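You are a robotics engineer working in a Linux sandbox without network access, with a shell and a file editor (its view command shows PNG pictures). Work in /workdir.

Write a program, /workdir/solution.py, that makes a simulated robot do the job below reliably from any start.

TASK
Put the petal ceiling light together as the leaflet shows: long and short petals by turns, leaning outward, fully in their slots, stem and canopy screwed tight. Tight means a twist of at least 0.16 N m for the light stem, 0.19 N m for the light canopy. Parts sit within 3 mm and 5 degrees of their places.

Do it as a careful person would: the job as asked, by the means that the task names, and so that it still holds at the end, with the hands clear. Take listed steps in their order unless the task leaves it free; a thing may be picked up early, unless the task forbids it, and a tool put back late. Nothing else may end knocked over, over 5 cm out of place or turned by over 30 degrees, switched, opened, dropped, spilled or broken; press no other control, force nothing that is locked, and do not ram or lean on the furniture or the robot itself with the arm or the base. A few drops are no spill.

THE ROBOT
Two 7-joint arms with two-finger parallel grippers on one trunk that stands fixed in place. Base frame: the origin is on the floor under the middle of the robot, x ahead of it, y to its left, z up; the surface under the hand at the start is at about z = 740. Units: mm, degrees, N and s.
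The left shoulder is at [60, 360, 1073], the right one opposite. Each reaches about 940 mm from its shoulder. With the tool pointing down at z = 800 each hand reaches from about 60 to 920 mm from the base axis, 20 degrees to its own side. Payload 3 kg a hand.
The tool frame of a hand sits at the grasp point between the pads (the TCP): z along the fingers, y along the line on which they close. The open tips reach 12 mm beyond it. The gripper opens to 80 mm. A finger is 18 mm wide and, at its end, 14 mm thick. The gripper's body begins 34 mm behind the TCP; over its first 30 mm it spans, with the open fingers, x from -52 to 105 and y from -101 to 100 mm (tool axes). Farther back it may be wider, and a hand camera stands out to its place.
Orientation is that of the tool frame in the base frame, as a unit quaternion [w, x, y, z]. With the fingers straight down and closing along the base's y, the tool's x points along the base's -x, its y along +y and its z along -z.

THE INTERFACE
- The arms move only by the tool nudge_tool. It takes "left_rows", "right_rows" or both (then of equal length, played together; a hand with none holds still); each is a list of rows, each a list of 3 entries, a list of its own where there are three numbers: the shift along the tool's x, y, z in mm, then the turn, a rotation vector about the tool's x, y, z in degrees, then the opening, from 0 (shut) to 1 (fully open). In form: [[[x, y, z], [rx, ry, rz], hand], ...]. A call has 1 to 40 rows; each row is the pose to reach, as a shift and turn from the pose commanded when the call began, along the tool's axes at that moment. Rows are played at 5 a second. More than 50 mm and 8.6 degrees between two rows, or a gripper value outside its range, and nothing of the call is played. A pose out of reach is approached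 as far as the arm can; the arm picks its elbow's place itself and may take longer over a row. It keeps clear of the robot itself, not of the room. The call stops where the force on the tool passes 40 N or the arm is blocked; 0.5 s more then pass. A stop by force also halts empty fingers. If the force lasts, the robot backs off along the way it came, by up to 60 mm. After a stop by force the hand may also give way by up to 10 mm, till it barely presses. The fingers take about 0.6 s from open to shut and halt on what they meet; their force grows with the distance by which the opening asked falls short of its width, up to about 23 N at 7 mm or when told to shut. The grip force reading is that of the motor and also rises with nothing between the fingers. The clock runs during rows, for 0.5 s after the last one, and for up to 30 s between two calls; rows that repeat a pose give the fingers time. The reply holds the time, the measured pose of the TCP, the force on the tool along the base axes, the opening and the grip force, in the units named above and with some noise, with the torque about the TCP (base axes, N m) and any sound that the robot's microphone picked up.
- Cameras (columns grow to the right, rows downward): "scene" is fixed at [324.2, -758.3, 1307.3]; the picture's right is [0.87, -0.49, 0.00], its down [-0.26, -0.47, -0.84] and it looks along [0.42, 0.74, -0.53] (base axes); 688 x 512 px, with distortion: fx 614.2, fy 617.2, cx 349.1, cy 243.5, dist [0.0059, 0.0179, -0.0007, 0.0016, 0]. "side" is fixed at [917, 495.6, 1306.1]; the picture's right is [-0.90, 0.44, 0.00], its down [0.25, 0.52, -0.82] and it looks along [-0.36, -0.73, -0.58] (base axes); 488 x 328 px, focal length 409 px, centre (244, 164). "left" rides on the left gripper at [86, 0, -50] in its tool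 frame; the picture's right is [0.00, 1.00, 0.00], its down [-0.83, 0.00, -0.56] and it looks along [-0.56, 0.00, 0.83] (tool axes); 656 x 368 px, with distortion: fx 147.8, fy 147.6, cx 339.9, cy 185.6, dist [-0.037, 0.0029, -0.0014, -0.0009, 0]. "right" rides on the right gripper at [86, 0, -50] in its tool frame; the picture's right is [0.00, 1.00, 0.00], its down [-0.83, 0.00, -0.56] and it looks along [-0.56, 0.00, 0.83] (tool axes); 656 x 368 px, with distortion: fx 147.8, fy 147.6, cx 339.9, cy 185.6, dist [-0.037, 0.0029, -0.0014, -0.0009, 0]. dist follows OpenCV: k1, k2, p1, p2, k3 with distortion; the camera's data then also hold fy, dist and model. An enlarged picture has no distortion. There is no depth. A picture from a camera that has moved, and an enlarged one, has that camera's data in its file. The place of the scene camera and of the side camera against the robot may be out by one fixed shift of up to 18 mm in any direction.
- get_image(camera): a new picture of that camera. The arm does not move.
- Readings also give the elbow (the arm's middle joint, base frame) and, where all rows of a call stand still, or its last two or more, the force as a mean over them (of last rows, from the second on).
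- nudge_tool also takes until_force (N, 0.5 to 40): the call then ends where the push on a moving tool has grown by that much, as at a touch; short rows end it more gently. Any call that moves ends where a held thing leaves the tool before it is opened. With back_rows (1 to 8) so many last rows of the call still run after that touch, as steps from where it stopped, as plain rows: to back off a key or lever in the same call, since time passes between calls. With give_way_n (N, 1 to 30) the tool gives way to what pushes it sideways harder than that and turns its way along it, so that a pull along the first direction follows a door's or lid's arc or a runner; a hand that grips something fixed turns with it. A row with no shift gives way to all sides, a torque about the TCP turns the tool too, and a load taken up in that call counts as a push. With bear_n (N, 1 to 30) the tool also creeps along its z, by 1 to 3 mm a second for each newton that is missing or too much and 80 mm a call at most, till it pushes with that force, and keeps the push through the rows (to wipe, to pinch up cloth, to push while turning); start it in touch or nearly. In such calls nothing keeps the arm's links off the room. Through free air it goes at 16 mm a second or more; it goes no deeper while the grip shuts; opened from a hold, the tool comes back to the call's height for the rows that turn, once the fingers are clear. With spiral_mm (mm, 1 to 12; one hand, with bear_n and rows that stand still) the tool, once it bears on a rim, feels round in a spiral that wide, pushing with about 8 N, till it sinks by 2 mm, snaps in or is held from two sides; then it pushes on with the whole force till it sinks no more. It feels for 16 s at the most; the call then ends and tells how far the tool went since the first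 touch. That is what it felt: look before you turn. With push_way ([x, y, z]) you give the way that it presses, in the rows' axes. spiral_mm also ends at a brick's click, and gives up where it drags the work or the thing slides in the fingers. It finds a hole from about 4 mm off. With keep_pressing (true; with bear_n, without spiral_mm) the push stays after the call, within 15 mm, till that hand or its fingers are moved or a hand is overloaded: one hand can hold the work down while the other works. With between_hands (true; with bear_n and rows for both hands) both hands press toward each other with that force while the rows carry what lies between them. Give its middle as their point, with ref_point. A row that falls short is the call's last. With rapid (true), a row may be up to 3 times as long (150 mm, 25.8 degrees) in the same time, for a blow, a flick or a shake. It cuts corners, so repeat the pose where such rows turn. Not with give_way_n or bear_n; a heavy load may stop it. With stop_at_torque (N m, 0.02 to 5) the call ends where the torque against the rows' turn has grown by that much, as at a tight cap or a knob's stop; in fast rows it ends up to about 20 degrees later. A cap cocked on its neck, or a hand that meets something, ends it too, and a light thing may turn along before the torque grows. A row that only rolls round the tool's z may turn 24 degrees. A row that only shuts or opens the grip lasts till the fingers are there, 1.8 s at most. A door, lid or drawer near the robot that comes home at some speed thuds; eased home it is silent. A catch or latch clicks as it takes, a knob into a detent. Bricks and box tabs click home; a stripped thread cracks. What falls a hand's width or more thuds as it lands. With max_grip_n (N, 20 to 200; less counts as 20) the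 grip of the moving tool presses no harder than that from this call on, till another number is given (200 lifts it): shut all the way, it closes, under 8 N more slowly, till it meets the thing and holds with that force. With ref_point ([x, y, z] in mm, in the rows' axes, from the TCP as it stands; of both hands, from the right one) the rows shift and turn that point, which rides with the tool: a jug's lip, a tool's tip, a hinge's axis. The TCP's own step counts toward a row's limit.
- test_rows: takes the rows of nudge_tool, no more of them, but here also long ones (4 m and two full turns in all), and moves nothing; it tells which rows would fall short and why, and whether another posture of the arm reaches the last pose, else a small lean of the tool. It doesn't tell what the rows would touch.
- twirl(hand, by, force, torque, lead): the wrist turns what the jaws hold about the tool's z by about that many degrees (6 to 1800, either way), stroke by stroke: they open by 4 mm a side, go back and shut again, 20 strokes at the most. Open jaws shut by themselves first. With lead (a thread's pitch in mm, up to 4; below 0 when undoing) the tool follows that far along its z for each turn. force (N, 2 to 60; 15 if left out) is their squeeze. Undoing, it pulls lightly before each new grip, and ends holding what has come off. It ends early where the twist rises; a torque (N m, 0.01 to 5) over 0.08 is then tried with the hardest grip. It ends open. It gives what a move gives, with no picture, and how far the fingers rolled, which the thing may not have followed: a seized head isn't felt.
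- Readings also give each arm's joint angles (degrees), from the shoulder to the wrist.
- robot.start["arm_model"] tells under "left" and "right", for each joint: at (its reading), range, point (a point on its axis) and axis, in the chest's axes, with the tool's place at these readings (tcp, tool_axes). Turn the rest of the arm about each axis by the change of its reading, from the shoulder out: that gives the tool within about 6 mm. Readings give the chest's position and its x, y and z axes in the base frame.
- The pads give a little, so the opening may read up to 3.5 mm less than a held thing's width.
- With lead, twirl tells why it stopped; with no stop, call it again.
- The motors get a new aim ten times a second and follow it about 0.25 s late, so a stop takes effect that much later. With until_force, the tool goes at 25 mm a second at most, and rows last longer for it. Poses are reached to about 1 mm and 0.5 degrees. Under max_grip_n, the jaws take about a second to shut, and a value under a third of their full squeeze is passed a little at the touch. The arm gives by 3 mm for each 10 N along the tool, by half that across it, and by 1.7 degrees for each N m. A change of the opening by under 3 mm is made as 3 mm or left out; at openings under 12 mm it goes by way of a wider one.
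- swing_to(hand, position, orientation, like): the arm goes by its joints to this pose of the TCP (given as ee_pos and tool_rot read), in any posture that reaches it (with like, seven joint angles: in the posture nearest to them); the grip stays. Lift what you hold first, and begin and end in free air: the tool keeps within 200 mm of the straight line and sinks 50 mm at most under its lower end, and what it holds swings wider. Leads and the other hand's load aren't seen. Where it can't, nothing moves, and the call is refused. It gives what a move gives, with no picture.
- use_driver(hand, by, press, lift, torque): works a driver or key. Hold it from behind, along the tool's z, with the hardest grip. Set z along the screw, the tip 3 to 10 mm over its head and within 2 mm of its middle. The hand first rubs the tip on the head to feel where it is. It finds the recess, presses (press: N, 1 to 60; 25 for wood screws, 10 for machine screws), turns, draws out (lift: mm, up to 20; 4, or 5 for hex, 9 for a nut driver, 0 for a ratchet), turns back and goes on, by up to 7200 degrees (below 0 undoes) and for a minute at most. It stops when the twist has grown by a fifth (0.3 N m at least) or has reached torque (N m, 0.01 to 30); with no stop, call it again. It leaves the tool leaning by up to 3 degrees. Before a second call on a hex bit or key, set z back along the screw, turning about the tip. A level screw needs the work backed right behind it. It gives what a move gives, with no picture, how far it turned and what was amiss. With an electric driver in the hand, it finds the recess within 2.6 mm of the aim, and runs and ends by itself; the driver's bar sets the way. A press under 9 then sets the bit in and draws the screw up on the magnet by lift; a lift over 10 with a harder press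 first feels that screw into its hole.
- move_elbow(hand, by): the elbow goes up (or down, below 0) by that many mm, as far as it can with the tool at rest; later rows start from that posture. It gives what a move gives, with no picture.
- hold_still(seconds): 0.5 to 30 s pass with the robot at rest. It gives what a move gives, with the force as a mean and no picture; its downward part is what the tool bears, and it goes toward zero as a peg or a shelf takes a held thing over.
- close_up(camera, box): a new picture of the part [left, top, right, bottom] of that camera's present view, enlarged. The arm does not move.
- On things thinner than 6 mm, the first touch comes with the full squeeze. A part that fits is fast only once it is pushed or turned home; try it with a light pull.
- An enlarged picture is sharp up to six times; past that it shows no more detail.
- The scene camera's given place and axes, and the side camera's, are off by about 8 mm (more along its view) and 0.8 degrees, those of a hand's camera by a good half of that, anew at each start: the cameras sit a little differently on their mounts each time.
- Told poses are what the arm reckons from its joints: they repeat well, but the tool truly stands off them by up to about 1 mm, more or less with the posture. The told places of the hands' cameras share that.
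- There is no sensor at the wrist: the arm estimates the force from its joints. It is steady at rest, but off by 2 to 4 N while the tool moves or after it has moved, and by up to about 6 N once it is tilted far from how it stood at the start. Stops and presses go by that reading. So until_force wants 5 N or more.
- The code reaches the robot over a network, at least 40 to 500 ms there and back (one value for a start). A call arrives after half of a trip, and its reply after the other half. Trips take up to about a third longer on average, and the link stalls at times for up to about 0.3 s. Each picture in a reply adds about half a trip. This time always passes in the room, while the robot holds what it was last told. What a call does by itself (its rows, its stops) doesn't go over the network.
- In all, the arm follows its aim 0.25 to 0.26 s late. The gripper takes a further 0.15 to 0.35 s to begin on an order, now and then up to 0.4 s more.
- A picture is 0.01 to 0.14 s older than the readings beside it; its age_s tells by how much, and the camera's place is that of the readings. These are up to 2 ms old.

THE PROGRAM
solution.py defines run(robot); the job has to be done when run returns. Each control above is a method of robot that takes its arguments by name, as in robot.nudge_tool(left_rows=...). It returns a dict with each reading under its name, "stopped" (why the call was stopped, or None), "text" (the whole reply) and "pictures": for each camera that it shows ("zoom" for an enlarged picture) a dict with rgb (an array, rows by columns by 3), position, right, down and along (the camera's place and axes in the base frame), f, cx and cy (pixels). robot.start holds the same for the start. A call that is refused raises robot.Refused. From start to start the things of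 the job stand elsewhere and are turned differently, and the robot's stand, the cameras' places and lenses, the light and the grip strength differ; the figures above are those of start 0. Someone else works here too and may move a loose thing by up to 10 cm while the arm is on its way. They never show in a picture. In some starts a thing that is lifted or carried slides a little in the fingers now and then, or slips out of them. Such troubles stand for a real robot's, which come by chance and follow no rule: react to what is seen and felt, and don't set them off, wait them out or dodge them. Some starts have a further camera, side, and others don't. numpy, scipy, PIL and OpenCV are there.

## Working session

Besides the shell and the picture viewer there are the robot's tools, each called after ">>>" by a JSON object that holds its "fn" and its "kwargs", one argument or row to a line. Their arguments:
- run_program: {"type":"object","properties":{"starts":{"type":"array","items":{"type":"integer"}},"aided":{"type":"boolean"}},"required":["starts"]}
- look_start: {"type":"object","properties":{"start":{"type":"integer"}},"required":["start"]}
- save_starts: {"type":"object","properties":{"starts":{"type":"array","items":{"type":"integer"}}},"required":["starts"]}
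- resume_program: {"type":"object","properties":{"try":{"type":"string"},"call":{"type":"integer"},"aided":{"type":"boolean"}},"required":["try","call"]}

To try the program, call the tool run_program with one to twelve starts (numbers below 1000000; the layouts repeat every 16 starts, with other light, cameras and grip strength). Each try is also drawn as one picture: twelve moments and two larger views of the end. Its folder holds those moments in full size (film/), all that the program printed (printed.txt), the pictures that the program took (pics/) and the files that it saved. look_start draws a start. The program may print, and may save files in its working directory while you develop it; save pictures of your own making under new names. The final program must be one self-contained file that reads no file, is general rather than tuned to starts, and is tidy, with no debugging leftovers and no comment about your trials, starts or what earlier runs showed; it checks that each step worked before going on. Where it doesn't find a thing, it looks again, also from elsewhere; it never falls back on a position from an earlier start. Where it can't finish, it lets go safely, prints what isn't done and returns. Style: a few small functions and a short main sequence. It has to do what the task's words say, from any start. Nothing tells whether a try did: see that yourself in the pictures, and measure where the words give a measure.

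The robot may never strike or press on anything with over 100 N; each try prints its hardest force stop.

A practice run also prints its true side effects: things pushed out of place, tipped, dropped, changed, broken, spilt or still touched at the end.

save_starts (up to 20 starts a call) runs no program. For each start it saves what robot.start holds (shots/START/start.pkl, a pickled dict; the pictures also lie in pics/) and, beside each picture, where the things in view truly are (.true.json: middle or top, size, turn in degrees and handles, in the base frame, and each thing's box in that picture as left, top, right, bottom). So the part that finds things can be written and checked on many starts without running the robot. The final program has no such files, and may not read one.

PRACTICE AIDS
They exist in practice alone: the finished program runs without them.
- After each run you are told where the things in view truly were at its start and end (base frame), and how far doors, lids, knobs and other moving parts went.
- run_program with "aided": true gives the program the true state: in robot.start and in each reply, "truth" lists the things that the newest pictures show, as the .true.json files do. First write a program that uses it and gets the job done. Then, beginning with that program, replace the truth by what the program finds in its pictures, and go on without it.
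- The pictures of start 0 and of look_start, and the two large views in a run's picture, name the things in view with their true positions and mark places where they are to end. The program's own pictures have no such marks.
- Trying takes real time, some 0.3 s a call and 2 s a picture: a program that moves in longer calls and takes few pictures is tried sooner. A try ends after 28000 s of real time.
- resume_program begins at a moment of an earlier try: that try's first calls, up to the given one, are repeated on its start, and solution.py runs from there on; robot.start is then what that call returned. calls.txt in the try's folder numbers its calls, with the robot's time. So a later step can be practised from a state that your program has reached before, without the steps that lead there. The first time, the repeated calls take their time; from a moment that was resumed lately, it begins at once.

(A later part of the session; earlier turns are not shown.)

```bash
cd /workdir; cat src/45_handling.py
```

```text
# ---------------------------------------------------------------- handling the parts

def pick(cell, arm, thing, views):
    """Take a thing that the views have just shown and lift it clear; gives the grasp.

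    A petal that lies awkwardly is only slid to a better place; then there is no grasp.
    """
    cost, grasp = best_grasp(cell, arm, thing)
    lying = thing.shape in PETALS and thing.pose[2, 2] < 0.9
    plan = plan_drag(cell, arm, thing, cost) if lying and cost > AWKWARD else None
    if plan:
        return drag(cell, arm, thing, *plan)
    if grasp is None:
        raise Trouble(f"no grasp is free on the {thing.shape.name}")
    arm.set_opening(grasp.opening)
    arm.travel(thing.pose @ grasp.tool @ shift(z=-APPROACH))
    last = [arm.picture_of(thing)]
    locate(cell, thing, views + last)
    if cell.refit(thing, last, leeway=FIXED)[1] < 0.3:
        raise Lost(f"the {thing.shape.name} has been moved")
    goal = thing.pose @ grasp.tool
    goal = shift(z=max(0, 0.8 - hand_height(goal, grasp.opening))) @ goal
    thing.tried.append(goal)
    arm.move(goal @ shift(z=-18), within=0.5)
    if arm.touch(goal, step=2) > 3:
        arm.move(goal @ shift(z=-APPROACH))
        raise Lost(f"something is in the way of the {thing.shape.name}")
    arm.set_opening(0)
    if arm.gap < max(0.6, grasp.width - 6):
        arm.set_opening(grasp.opening)
        arm.back_off(APPROACH)
        raise Trouble(f"the {thing.shape.name} slipped from between the fingers")
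    arm.take(thing)
    standing = thing.pose[2, 2] > 0.9
    arm.move(shift(z=24 if standing else 6) @ arm.tool, step=3)
    arm.move(arm.way_out(cell.obstacles(arm, but=thing), arm.tool), step=8)
    look_at_held(cell, arm)
    return grasp


def let_go(arm, distance=50):
    arm.held = None
    arm.set_opening(max(arm.gap + 12, 22))
    arm.back_off(distance)


def meeting_pose(cell, giver, grasp):
    """Where to hold a part so that the other hand can take it with a grasp; None if there is no such pose."""
    taker, hold, turns = giver.other, inverse(giver.grip), Rotation.random(5000, random_state=0)
    poses = many_poses(np.zeros((5000, 3)), turns) @ shift(*-(hold[:3, 3] + grasp.tool[:3, 3]) / 2)
    giving, taking = (poses @ hold)[:, :3, 2], (poses @ grasp.tool)[:, :3, 2]
    slant = 3 * np.maximum(giving[:, 2], taking[:, 2]) + giver.side * (giving - taking)[:, 1]
    places = np.array(list(itertools.product((480, 560), range(-200, 201, 100), (900, 960, 1020))))
    order = np.argsort(slant)[:40]
    poses = np.concatenate([shift(*place) @ poses[order] for place in places])
    over_hub = ramp(length(places[:, :2] - cell.hub.pose[:2, 3]), 220, 80)
    costs = np.add.outer(over_hub + (places[:, 2] - 900) / 150, slant[order]).ravel()
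    stages = [(giver, hold), (giver, hold @ shift(z=-50)), (taker, grasp.tool), (taker, grasp.tool @ shift(z=-100))]
    strains, postures = zip(*(arm.strain(poses @ tool) for arm, tool in stages))
    costs += np.maximum(*strains[:2]) + np.maximum(*strains[2:])
    obstacles = cell.obstacles(but=giver.held)
    for k in np.argsort(costs)[:min(200, np.isfinite(costs).sum())]:
        rooms = [obstacles.room_for(arm.kinematics, joints[k:k + 1], poses[k:k + 1] @ tool, 60)[0]
                 for (arm, tool), joints in zip(stages, postures)]
        balls = [arm_balls(stages[n][0].kinematics, postures[n][k:k + 1])[0] for n in (0, 2)]
        if min(*rooms, obstacles.room_at(moved(poses[k], giver.held.shape.probe))) > 20 and \
                length(balls[0][:, None] - balls[1]).min() > 2 * ARM_RADIUS + 30:
            return poses[k]
    return None


def plan_hand_over(cell, giver):
    """A grasp for the other hand, final or else one that leads on to a final one, and where to meet."""
    thing, hold = giver.held, inverse(giver.grip)
    direct, onward = (sorted(final_grasps(cell, arm, thing), key=lambda grasp: grasp.cost) for arm in (giver.other, giver))
    grasps = direct + [grasp for grasp in grasps_of(thing.shape)[:900] if not grasp.final]
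    if thing.shape not in PETALS:
        grasps = [grasp._replace(tool=spin @ grasp.tool) for grasp in grasps for spin in spins(45)]
    useful = (grasp for grasp in beside(thing.shape, hold, giver.gap, grasps)
              if grasp.final or not onward or any(beside(thing.shape, grasp.tool, grasp.width, onward)))
    for grasp in itertools.islice(useful, 12):
        where = meeting_pose(cell, giver, grasp)
        if where is not None:
            return grasp, where
    raise Trouble(f"the {thing.shape.name} cannot be passed to the other hand")


def meet(cell, giver, grasp, where):
    """Hold the part out and bring the other hand up to it; tells whether it sits as was thought."""
    thing, taker, views = giver.held, giver.other, []
    giver.travel(where @ inverse(giver.grip))
    look_at_held(cell, giver)
    taker.set_opening(grasp.opening)
    for aside, back in ((35, 115), (-35, 115), (0, 45), (0, 22)):
        if len(views) > 1 and length(((thing.pose - where) @ grasp.tool)[:3] * (0, 0, 60, 1)).max() > 18:
            return False
        (taker.move if back < 30 else taker.travel)(thing.pose @ grasp.tool @ shift(0, aside, -back))
        views.append(taker.picture_of(thing, back / 3))
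        if len(views) > 1 and not look_at_held(cell, giver, views[-3:]):
            raise Trouble(f"the {thing.shape.name} is not seen in the {giver.name} hand")
    return True


def take_over(giver, grasp):
    thing, taker = giver.held, giver.other
    goal = thing.pose @ grasp.tool
    taker.move(goal @ shift(z=-18), within=0.5)
    taker.touch(goal, force=8, step=3)
    taker.set_opening(0)
    if taker.gap < max(0.6, grasp.width - 5):
        let_go(taker, 100)
        raise Trouble(f"the {taker.name} hand missed the {thing.shape.name}")
    taker.take(thing)
    let_go(giver)


def hand_over(cell, giver):
    """Pass the part to the other hand; gives that hand and its grasp."""
    for _ in range(4):
        grasp, where = plan_hand_over(cell, giver)
        try:
            if meet(cell, giver, grasp, where):
                take_over(giver, grasp)
                giver.park()
                look_at_held(cell, giver.other)
                return giver.other, grasp
        except Trouble:
            if not giver.held:
                raise
            giver.shunned.append(where @ inverse(giver.grip))
        giver.other.park()
    raise Trouble(f"the {giver.held.shape.name} could not be passed on")


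def stances(arm):
    """Ways to rest the held thing on the table: upright if it is round, else as low as the hand allows."""
    shape = arm.held.shape
    turns = np.concatenate([[np.eye(4), pose(axes=arm.held.pose[:3, :3])],
                            many_poses(np.zeros((4000, 3)), Rotation.random(4000, random_state=0))])
    middles, lowest = moved(turns, shape.middle[None])[:, 0], moved(turns, shape.vertices)[..., 2].min(1)
    turns[:, :3, 3] = -np.c_[middles[:, :2], lowest]
    heights = middles[:, 2] - lowest
    heights[0] *= shape in PETALS
    tools = shift(z=TABLE) @ turns @ inverse(arm.grip)
    return [turns[k] for k in np.argsort(heights) if tools[k, 2, 2] < -0.5 and hand_height(tools[k], arm.gap + 12) > 0.5]


def set_down(cell, arm):
    """Put what is held on a free spot away from the hub, within reach of an arm that can mount it."""
    thing, obstacles = arm.held, cell.obstacles(arm, but=arm.held)
    taker = min((arm, arm.other), key=lambda each: not final_grasps(cell, each, thing))
    spots = np.array(list(itertools.product(range(400, 741, 20), range(-500, 401, 20), [TABLE])))
    free = Obstacles(obstacles.points[obstacles.points[:, 2] < 1000] * (1, 1, 0)).tree.query(spots * (1, 1, 0))[0]
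    costs = 4 * ramp(free, 130, 30) + length(spots - (540, 150 * taker.side, TABLE)) / 200
    costs += taker.strain(np.array([shift(*spot + 190 * UP) @ downward() for spot in spots]))[0].clip(0, 20)
    costs += arm.strain(np.array([shift(*spot + 100 * UP) @ downward() for spot in spots]))[0].clip(0, 20)
    costs += 4 * ramp(length(spots - cell.hub.pose[:3, 3]), 290, 200)
    for stance in stances(arm)[:4]:
        tools = np.array([shift(*spot) @ spin @ stance @ inverse(arm.grip)
                          for spot in spots[np.argsort(costs)[:30]] for spin in spins(30)])
        strain, joints = arm.strain(tools)
        room = arm.room(obstacles, shift(z=10) @ tools, joints)
        strain += np.where(room > 9, np.repeat(np.sort(costs)[:30], 12), np.inf) + length(joints - arm.joints) / 300
        if np.isfinite(strain.min()):
            goal = tools[strain.argmin()]
            arm.travel(shift(z=50) @ goal)
            arm.move(shift(z=10) @ goal, within=0.5)
            arm.touch(shift(z=-6) @ goal, force=5, step=1)
            return let_go(arm, APPROACH)
    raise Trouble(f"there is no place for the {thing.shape.name}")


def slides(obstacles, skin):
    """Level shifts of a lying thing, with costs that grow with their length and with what they would push."""
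    ways = np.array([moved(spin, (span, 0, 0)) for spin in spins(15) for span in (20, 35, 55, 80, 110)])
    low = obstacles.points[obstacles.points[:, 2] < skin[:, 2].max() + 10]
    path = skin + (ways[:, None] * np.linspace(0, 1, 9)[:, None])[:, :, None]
    free = cKDTree(thinned(low[:, :2], 2)).query(path[..., :2], distance_upper_bound=40)[0]
    pushed = (free < 3.5).mean(2)
    pushed = (pushed - np.minimum.accumulate(pushed, axis=1)).max(1)
    on_table = path[:, -1, :, 0].min(1) > min(TABLE_EDGE + 40, skin[:, 0].min() - 1)
    return ways, np.where((pushed < 0.06) & on_table, length(ways) / 50 + 60 * pushed, np.inf), free[:, -1].min(1, initial=40)


def presses(arm, obstacles, spots):
    """Tool poses that put the lowest corner of the shut fingers on the spots, with their costs."""
    leans = list(itertools.product(range(0, 360, 15), (0, 15, -15, 30, -30, 45, -45, -57), (0, 16, -16)))
    turns = np.array([downward(yaw, pitch) @ turn(x=roll) for yaw, pitch, roll in leans])
    turns = turns @ [shift(*np.sign(up[:2].round(3)) * (9, 14), -12) for up in turns[:, 2]]
    tools = (np.array([shift(*spot) for spot in spots])[:, None] @ turns).reshape(-1, 4, 4)
    costs, left = np.full(len(tools), np.inf), np.arange(len(tools))
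    for back in (0, APPROACH / 2, APPROACH):
        left = left[obstacles.roughly_free(tools[left] @ shift(z=-back), np.full(len(left), 4.0))]
    costs[left] = np.maximum(*(arm.strain(tools[left] @ shift(z=-back))[0] for back in (0, APPROACH)))
    return tools, costs + 4 * (1 + tools[:, 2, 2])


def plan_drag(cell, arm, thing, limit):
    """Where to press on a lying petal and which way to slide it, so that it is easier to take; None if in vain.

    The fingers take a petal along best where it rises ahead of them.
    """
    graspers, skin = [Grasper(cell, each, thing) for each in cell.arms], moved(thing.pose, thing.shape.skin)
    obstacles, best = graspers[0].obstacles, (limit, None)

    def tops(places):
        return np.where(length(skin[:, :2] - places[..., None, :2]) < 9, skin[:, 2], TABLE).max(-1)

    spots = moved(thing.pose, [on_spine(thing.shape, along)[0] for along in (1, 2, 2.5, 3, 3.5, 4, 5, 5.5, 6, 6.4, 6.8)])
    spots[:, 2] = np.minimum(tops(spots), spots[:, 2] + 3)
    ways, way_costs, free = slides(obstacles, moved(thing.pose, thing.shape.probe))
    above = skin.mean(0) + 60 * UP + ways
    prospects = 2 * ramp(free, 25, 0) + 8 * ramp(obstacles.tree.query(above)[0], 115, 40) + length(above[:, :2] - (450, 0)) / 20
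    prospects += 15 - np.median(prospects)
    rises = tops(spots[:, None] + 6 * unit(ways)) - tops(spots)[:, None]
    tools, costs = presses(arm, obstacles, spots)
    slips = np.repeat(ramp(rises, 1.2, 0) * length(ways) / 15 + 5 * ramp(rises, -0.3, -2), len(tools) // len(spots), 0)
    costs = costs[:, None] + way_costs + slips
    for n in np.argsort(costs.min(0))[:40]:
        where, left = shift(*ways[n]) @ thing.pose, np.argsort(costs[:, n])[:300]
        left = left[costs[left, n] + 4.5 < best[0]]
        left = left[obstacles.roughly_free(shift(*ways[n]) @ tools[left], np.full(len(left), 4.0))][:8]
        for k in left:
            path = [tools[k] @ shift(z=-APPROACH)] + [shift(*ways[n] * part) @ tools[k] for part in np.linspace(0, 1, 6)]
            if arm.room(obstacles, np.array(path), gap=0).min() > 1.5:
                after = min(prospects[n], best[0] - costs[k, n] + 1)
                for grasper in graspers:
                    after = grasper.best(where, after)[0]
                best = min(best, (costs[k, n] + after, (tools[k], ways[n])), key=lambda option: option[0])
                break
    return best[1]


def drag(cell, arm, thing, tool, way):
    """Slide a petal with the shut fingers pressed on its back, and see how far it came along."""
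    arm.set_opening(0)
    arm.travel(tool @ shift(z=-APPROACH))
    arm.move(tool @ shift(z=-15), within=0.5)
    arm.move(shift(z=3) @ tool, step=3)
    start, pressing = arm.tool, {"bear_n": 5, "push_way": (-tool[2, :3]).tolist()}
    stopped = arm.play(np.zeros((5, 6)), **pressing)
    for part in parts_of(np.r_[way, 0, 0, 0], 20)[:, :3]:
        rest = (start[:3, 3] + part - arm.tool[:3, 3]) * (1, 1, 0)
        stopped = stopped or arm.play(parts_of(np.r_[rest @ tool[:3, :3], 0, 0, 0], 2), **pressing)
    way = (arm.tool - start)[:3, 3] * (1, 1, 0)
    changes = [inverse(thing.pose) @ shift(*way * (part - 1)) @ thing.pose for part in np.linspace(1, 0, 7)]
    thing.pose = shift(*way) @ thing.pose
    arm.move(shift(z=8) @ arm.tool, step=4)
    let_go(arm, APPROACH)
    thing.pose, _ = cell.refit(thing, views_of(cell, arm, thing, margin=15 + length(way) / 2), changes)


def off_seat(cell, thing, seat):
    """The shift of a part's lower end from a seat, and the angle by which it is out."""
    end = shift(z=thing.shape.vertices[:, 2].min())
    error = inverse(cell.hub.pose @ seat @ end) @ thing.pose @ end
    angles = twist(error)[3:] if thing.shape in PETALS else np.degrees(np.arccos(min(error[2, 2], 1)))
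    return error[:3, 3], np.linalg.norm(angles)


def line_up(cell, arm, seat):
    """Bring the held part just over a seat, going by pictures of both from the same spot."""
    thing = arm.held
    for height in (8, 5, 5, 5):
        locate_hub(cell, arm)
        look_at_held(cell, arm)
        error, angle = off_seat(cell, thing, seat)
        if length(error[:2]) < 9 and angle < 2 and error[2] < ENTRY[thing.shape] + 12:
            break
        arm.move(cell.hub.pose @ seat @ shift(z=ENTRY[thing.shape] + height) @ inverse(arm.grip), step=8)


def insert(cell, arm):
    """Bring the held part into the easiest free seat, or onto its thread.

    A petal first touches down beside its slot: that tells how far its tab is from the camera.
    """
    thing, entry = arm.held, ENTRY[arm.held.shape]
    seat = free_seats(cell, thing.shape)[seat_costs(cell, arm, thing, [inverse(arm.grip)]).argmin()]

    def tool_at(height, aside=(0, 0)):
        return cell.hub.pose @ seat @ shift(*aside, height) @ inverse(arm.grip)

    arm.travel(tool_at(entry + HOVER))
    tries = [(0, 0), (0, 0), (0, 1.4), (0, -1.4), (0.9, 0), (-0.9, 0), (0, 2.6), (0, -2.6)]
    for aside in [(-7, 0)] * (thing.shape in PETALS) + tries:
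        line_up(cell, arm, seat)
        arm.move(tool_at(entry + 4, aside), within=0.25)
        arm.touch(tool_at(-6, aside))
        height = off_seat(cell, thing, seat)[0][2]
        if aside in tries and height < (entry + 3 if thing.shape in SCREWED else 3):
            return
        if height > entry - 10:
            sight = (cell.hub.pose @ seat)[:3, 3] - (arm.tool @ arm.mount)[:3, 3]
            arm.hold(shift(*sight / sight[2] * (entry - height)) @ thing.pose)
        arm.move(shift(z=5 + max(0, entry - height)) @ arm.tool, step=4)
    arm.move(shift(z=HOVER) @ arm.tool)
    raise Trouble(f"the {thing.shape.name} does not go in")


def run_down(cell, arm):
    """Turn a part down its thread till the twist rises."""
    arm.held = None
    for _ in range(5):
        if cell.call("twirl", hand=arm.name, by=900, force=10, torque=0.07, lead=PITCH)["stopped"]:
            break
    arm.opening = min(arm.gap + 4, 80)


def hub_follows(cell, arm, strokes, press=None):
    """Turn the gripped part on in short strokes; tells whether the hub came along."""
    locate_hub(cell, arm)
    before = cell.hub.pose
    for _ in range(strokes):
        arm.play(parts_of(np.array([0, 0, 0, 0, 0, 8.0]), 1), **({"bear_n": press} if press else {}))
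        locate_hub(cell, arm)
        if twist(inverse(before) @ cell.hub.pose)[5] < (-6 if press else -3):
            return True
    return False


def grip_on_axis(cell, arm, thing):
    """Take hold of a part that stands on its thread, with the wrist wound back."""
    grasp = next(grasp for grasp in grasps_of(thing.shape) if grasp.final)
    middle = shift(*cell.hub.pose[:2, 3], moved(thing.pose, grasp.tool[:3, 3])[2])
    tools = np.array([middle @ downward(yaw) for yaw in range(0, 360, 10)])
    goal = tools[np.argmin(arm.strain(tools)[0] + arm.strain(tools @ turn(z=150))[0] + arm.strain(tools @ turn(z=75))[0])]
    arm.set_opening(grasp.opening)
    arm.travel(goal @ shift(z=-APPROACH))
    arm.move(goal, within=0.3)
    arm.set_opening(0)


def tighten(cell, arm, thing):
    """Turn the part on while pressing the hub down.

    Pressed like this the hub only turns along, or the fingers only slip, at well over the twist asked for.
    """
    grip_on_axis(cell, arm, thing)
    if thing.shape is STEM:
        tight = hub_follows(cell, arm, 10)
        hub_follows(cell, arm, 7, PRESS)
    else:
        tight = hub_follows(cell, arm, 18, PRESS)
    let_go(arm, APPROACH)
    return tight
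```

```bash
cd /workdir; cat src/10_vision.py
```

```text
# ---------------------------------------------------------------- pictures and outline fitting

class Camera:
    """What is learnt about a camera: its offset from the told place and the table's colour in it."""

    def __init__(self, name):
        self.name = name
        self.offset, self.learnt = np.eye(4), False
        self.table_colour = np.array([0.11, 0.28])

    def learn_table_colour(self, views):
        """Take the commonest colour in pictures of the table."""
        colours = np.vstack([view.chroma()[::4, ::4, :2].reshape(-1, 2) for view in views])
        self.table_colour = np.median(colours, 0)
        for width in (0.2, 0.1, 0.05, 0.05, 0.05):
            self.table_colour = colours[length(colours - self.table_colour) < width].mean(0)
        for view in views:
            view.maps.clear()


class View:
    """One undistorted picture. `nearness` is one over the depth of known things in it."""

    def __init__(self, camera, picture):
        self.camera, self.rgb = camera, picture["rgb"]
        self.told = told_pose(picture)
        self.focal = picture["f"]
        self.centre = np.array([picture["cx"], picture["cy"]]) - 0.5
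        self.nearness = np.zeros(self.rgb.shape[:2], np.float32)
        self.tone = np.uint16(cv2.GaussianBlur(np.sqrt(self.rgb.astype(np.float32)), (0, 0), 0.6) * 256)
        self.maps = {}

    @property
    def pose(self):
        return self.told @ self.camera.offset

    def depth(self, points):
        return (points - self.pose[:3, 3]) @ self.pose[:3, 2]

    def project(self, points):
        seen = moved(inverse(self.pose), points)
        return seen[..., :2] / np.maximum(seen[..., 2:], 1e-3) * self.focal + self.centre

    def at(self, image, pixels, outside=0):
        """The values of an image at the nearest pixels."""
        height, width = image.shape[:2]
        u, v = np.moveaxis(np.rint(np.clip(pixels, -1, 1e4)).astype(np.int32), -1, 0)
        values = image[np.clip(v, 0, height - 1), np.clip(u, 0, width - 1)]
        values[(u < 0) | (v < 0) | (u >= width) | (v >= height)] = outside
        return values

    def open_at(self, pixels, depth):
        return (self.at(self.nearness, pixels, 1) * np.maximum(depth - 2, 1) < 1) & (depth > 10)

    def shows(self, points):
        return self.open_at(self.project(points), self.depth(points))

    def silhouette(self, shape, where):
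        mask = np.zeros(self.nearness.shape, np.uint8)
        corners = moved(where, shape.vertices)
        if self.depth(corners).min() > 5:
            pixels = np.rint(self.project(corners) * 8).astype(np.int32)
            for face in shape.faces:
                cv2.fillConvexPoly(mask, pixels[face], 1, shift=3)
        return mask

    def among(self, solids):
        """This view, with (shape, pose) pairs that hide what lies behind them."""
        nearness, size = np.zeros_like(self.nearness), self.nearness.shape[::-1]
        for shape, where in solids:
            local = inverse(self.pose) @ where
            corners, pixels = moved(local, shape.vertices), self.project(moved(where, shape.vertices))
            for face, normal in zip(shape.faces, shape.normals @ local[:3, :3].T):
                distance = normal @ corners[face[0]]
                if distance > -0.5 or corners[face, 2].min() < 5:
                    continue
                low = np.maximum(pixels[face].min(0), 0).astype(int)
                high = np.minimum(pixels[face].max(0) + 2, size).astype(int)
                if (high > low).all():
                    u, v = ((np.arange(*span) - c) / self.focal for *span, c in zip(low, high, self.centre))
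                    mask = np.zeros((len(v), len(u)), np.uint8)
                    cv2.fillConvexPoly(mask, np.rint(pixels[face] - low).astype(np.int32), 1)
                    plane = (normal[0] * u + normal[1] * v[:, None] + normal[2]) / distance
                    patch = nearness[low[1]:high[1], low[0]:high[0]]
                    np.maximum(patch, np.minimum(plane, 1 / corners[face, 2].min()) * mask, out=patch)
        out = copy.copy(self)
        out.nearness = np.maximum(self.nearness, grown(nearness, 2))
        return out

    def without(self, solids):
        """This view, with all that is in line with these (shape, pose) pairs blanked out."""
        out = copy.copy(self)
        for shape, where in solids:
            out.nearness = np.maximum(out.nearness, grown(self.silhouette(shape, where), 4))
        return out

    def chroma(self):
        """Log red/green, log green/blue and log green."""
        logs = np.log(cv2.GaussianBlur(self.rgb.astype(np.float32), (0, 0), 0.7) + 3)
        return np.dstack([logs[..., 0] - logs[..., 1], logs[..., 1] - logs[..., 2], logs[..., 1]])

    def colour(self, name):
        """How much each pixel looks like a material, from 0 to 255."""
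        if name not in self.maps:
            red, yellow, light = np.moveaxis(self.chroma() - np.r_[self.camera.table_colour, 0], -1, 0)
            self.maps[name] = np.uint8(255 * COLOURS[name](red, yellow, light))
        return self.maps[name]


# "gleam" is metal that glares or mirrors the other metal.
COLOURS = {
    "brass": lambda r, y, l: ramp(y - 0.5 * r, 0.36, 0.52) * ramp(r - 0.2 * y, 0.24, 0.14),
    "copper": lambda r, y, l: ramp(r, 0.2, 0.32) * ramp(r - 0.62 * y, 0.04, 0.16) * ramp(y - 0.3 * r, -0.15, -0.03),
    "wood": lambda r, y, l: ramp(r, 0.04, 0.08) * ramp(r, 0.3, 0.22) * ramp(y, 0.06, 0.13) * ramp(y, 0.62, 0.5),
    "gleam": lambda r, y, l: np.maximum(0.35 * COLOURS["wood"](r, y, l),
                                        0.75 * ramp(r, 0.15, 0.25) * ramp(y, 0.4, 0.55) * ramp(r - 0.62 * y, 0.1, 0)),
    "canopy": lambda *pixel: np.maximum(COLOURS["brass"](*pixel), COLOURS["white"](*pixel)),
    "white": lambda r, y, l: ramp(y, -0.1, -0.18) * ramp(abs(r + 0.07), 0.16, 0.1) * ramp(l, 3.9, 4.3),
    "table": lambda r, y, l: ramp(r, 0.08, 0.04) * ramp(r, -0.15, -0.09) * ramp(y, -0.16, -0.1) * ramp(y, 0.36, 0.26),
}


def told_pose(picture):
    axes = np.array([picture["right"], picture["down"], picture["along"]]).T
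    return pose(picture["position"], Rotation.from_matrix(axes).as_matrix())


def grown(mask, pixels):
    return cv2.dilate(mask, np.ones((2 * pixels + 1,) * 2, np.uint8))


def outline(view, shape, where):
    """Points of the shape that should show as edges.

    Gives them with their outward normals across the line of sight, and which are on the silhouette.
    """
    eye = moved(inverse(where), view.pose[:3, 3])
    points, along, one, other = np.swapaxes(shape.edges, 0, 1)
    rim = ((points - eye) * one).sum(1) * ((points - eye) * other).sum(1) < 0
    points, normals = points[rim], unit(np.cross(along[rim], points[rim] - eye))
    normals *= np.sign((normals * (one + other)[rim]).sum(1))[:, None]
    just_outside = points + normals * (2.2 * length(points - eye) / view.focal)[:, None]
    rim = view.at(view.silhouette(shape, where), view.project(moved(where, just_outside))) == 0
    marks, along = np.swapaxes(shape.marks[shape.marks[:, 0, 2] < eye[2]], 0, 1)
    points = moved(where, np.vstack([points[rim], marks]))
    normals = np.vstack([normals[rim], unit(np.cross(along, marks - eye))]) @ where[:3, :3].T
    on_rim = np.arange(len(points)) < rim.sum()
    shown = view.shows(points)
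    return points[shown], normals[shown], on_rim[shown]


def find_edges(view, shape, where, reach):
    """Search across the outline for the picture's edges.

    Gives points, normals, the way to the edge in mm, the edge's strength (0 to 1) and mm per pixel.
    """
    points, normals, on_rim = outline(view, shape, where)
    if len(points) == 0:
        return points, normals, np.zeros(0), np.zeros(0), np.zeros(0)
    pixels = view.project(points)
    across = view.project(points + 0.1 * normals) - pixels
    pixel_size = 0.1 / length(across)
    across = unit(across)
    half = int(np.clip(reach / np.median(pixel_size), 2, 40) * 2)
    steps = np.arange(-half - 4, half + 5) * 0.5
    lines = pixels[:, None] + across[:, None] * steps[:, None]
    sideways = (across[:, ::-1] * [1, -1])[:, None]

    def profile(image):
        return sum(cv2.remap(image, (lines + k * sideways).astype(np.float32), None, cv2.INTER_LINEAR,
                             borderMode=cv2.BORDER_REPLICATE) / 765 for k in (-1, 0, 1))

    tone, material = profile(view.tone), profile(view.colour(shape.colour))
    contrast = length(tone[:, 6:-2] - tone[:, 2:-6])
    gleam = profile(view.colour("gleam")) if shape.colour in ("brass", "copper", "canopy") else 0
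    likely = (0.1 + 0.9 * np.maximum(material, gleam)[:, :-8]) * (1 - 0.7 * material[:, 8:])
    likely[~on_rim] = 1
    likely *= view.open_at(lines[:, 4:-4], view.depth(points)[:, None] - 3)
    peak = contrast >= ndimage.maximum_filter1d(contrast, 3, axis=1)
    peak[:, [0, -1]] = False
    score = np.tanh(contrast / 1.5) * likely * peak
    best = np.clip((score * (1 - 0.5 * (steps[4:-4] * 2 / half) ** 2)).argmax(1), 1, 2 * half - 1)
    rows = np.arange(len(best))
    before, top, after = (contrast[rows, best + k] for k in (-1, 0, 1))
    between = np.clip(0.5 * (after - before) / (2 * top - before - after + 1e-6), -0.5, 0.5)
    way = (steps[best + 4] + 0.5 * between) * pixel_size
    return points, normals, way, ramp(score[rows, best], 0.08, 0.4), pixel_size


def motion_rows(points, normals, frame):
    """How far each point moves along its normal for each small shift and turn of a frame."""
    points, normals = moved(inverse(frame), points), normals @ frame[:3, :3]
    return np.c_[normals, np.radians(np.cross(points, normals))]


def robust_step(rows, way, weight, noise, reach, so_far, leeway):
    """Least squares that ignores stray edges and keeps within about `leeway` of the first guess."""
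    stiffness = 1 / np.square(leeway)
    step = np.zeros(len(leeway))
    for width in reach * np.array([1, 0.6, 0.4, 0.25, 0.25]):
        trust = weight / noise ** 2 / (1 + ((rows @ step - way) / np.maximum(width, noise)) ** 2) ** 2
        step = np.linalg.solve((rows.T * trust) @ rows + np.diag(stiffness),
                               (rows.T * trust) @ way - stiffness * so_far)
    return step


SURE = 0.85
FREE = (20, 20, 20, 20, 20, 20)
UPRIGHT = (20, 20, 1, 0.001, 0.001, 20)
LEVEL = (20, 20, 0.05, 0.001, 0.001, 20)
FIXED = (0.001,) * 6
ONE_EYED = (20, 20, 0.4, 1, 1, 20)


def fit(shape, guess, views, reaches=(4, 2, 1, 0.6), leeway=FREE):
    """Move the shape till its outline lies on the pictures' edges.

    Gives its pose and the share of its outline that does. `leeway` holds along the shape's axes;
    if ONE_EYED, along the line of sight, as a single picture tells little about distance.
    """
    about, where, support = shift(*shape.middle), guess, 0.0
    if leeway is ONE_EYED:
        eye = inverse(guess) @ views[0].pose
        about = tool_pose(shape.middle, shape.middle - eye[:3, 3], eye[:3, 0])
    for reach in reaches:
        found = [find_edges(view, shape, where, reach) for view in views]
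        if sum(len(edges[0]) for edges in found) < 20:
            return guess, 0.0
        points, normals, way, strength, pixel_size = map(np.concatenate, zip(*found))
        rows = motion_rows(points, normals, where @ about)
        so_far = twist(inverse(guess @ about) @ where @ about)
        step = robust_step(rows, way, strength, 0.1 + pixel_size, reach, so_far, leeway)
        where = where @ about @ untwist(step) @ inverse(about)
        if shape in ROUND:
            where = where @ turn(z=-twist(inverse(guess) @ where)[5])
        support = np.mean(strength * (abs(rows @ step - way) < 0.25 + 0.9 * pixel_size))
    return where, support


def best_fit(shape, guesses, views, leeway=FREE, enough=SURE):
    """Fit from several guesses, till one has enough support; a later one has to be clearly better."""
    best = fit(shape, guesses[0], views, (2.5, 2, 1.2), leeway)
    for guess in guesses:
        where, support = fit(shape, guess, views, (8, 6, 4, 3, 2, 1.2), leeway)
        if support > best[1] + 0.03:
            best = where, support
        if best[1] > enough:
            break
    return best


def calibrate(camera, hub, views, reaches):
    """Learn the camera's offset from views of the hub from several sides; gives the hub's pose."""
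    hub, leeway = shift(z=TABLE - hub[2, 3]) @ hub, (20, 20, 0.001, 0.001, 0.001, 20, 4, 4, 4, 0.5, 0.5, 0.5)
    for reach in reaches:
        found = [find_edges(view, HUB, hub, reach) for view in views]
        rows = np.vstack([np.c_[motion_rows(*edges[:2], hub), -motion_rows(*edges[:2], view.pose)]
                          for view, edges in zip(views, found)])
        _, _, way, strength, pixel_size = map(np.concatenate, zip(*found))
        so_far = np.r_[np.zeros(6), twist(camera.offset)]
        step = robust_step(rows, way, strength / 30, 0.1 + pixel_size, reach, so_far, leeway)
        hub, camera.offset = hub @ untwist(step[:6]), camera.offset @ untwist(step[6:])
    return hub
```

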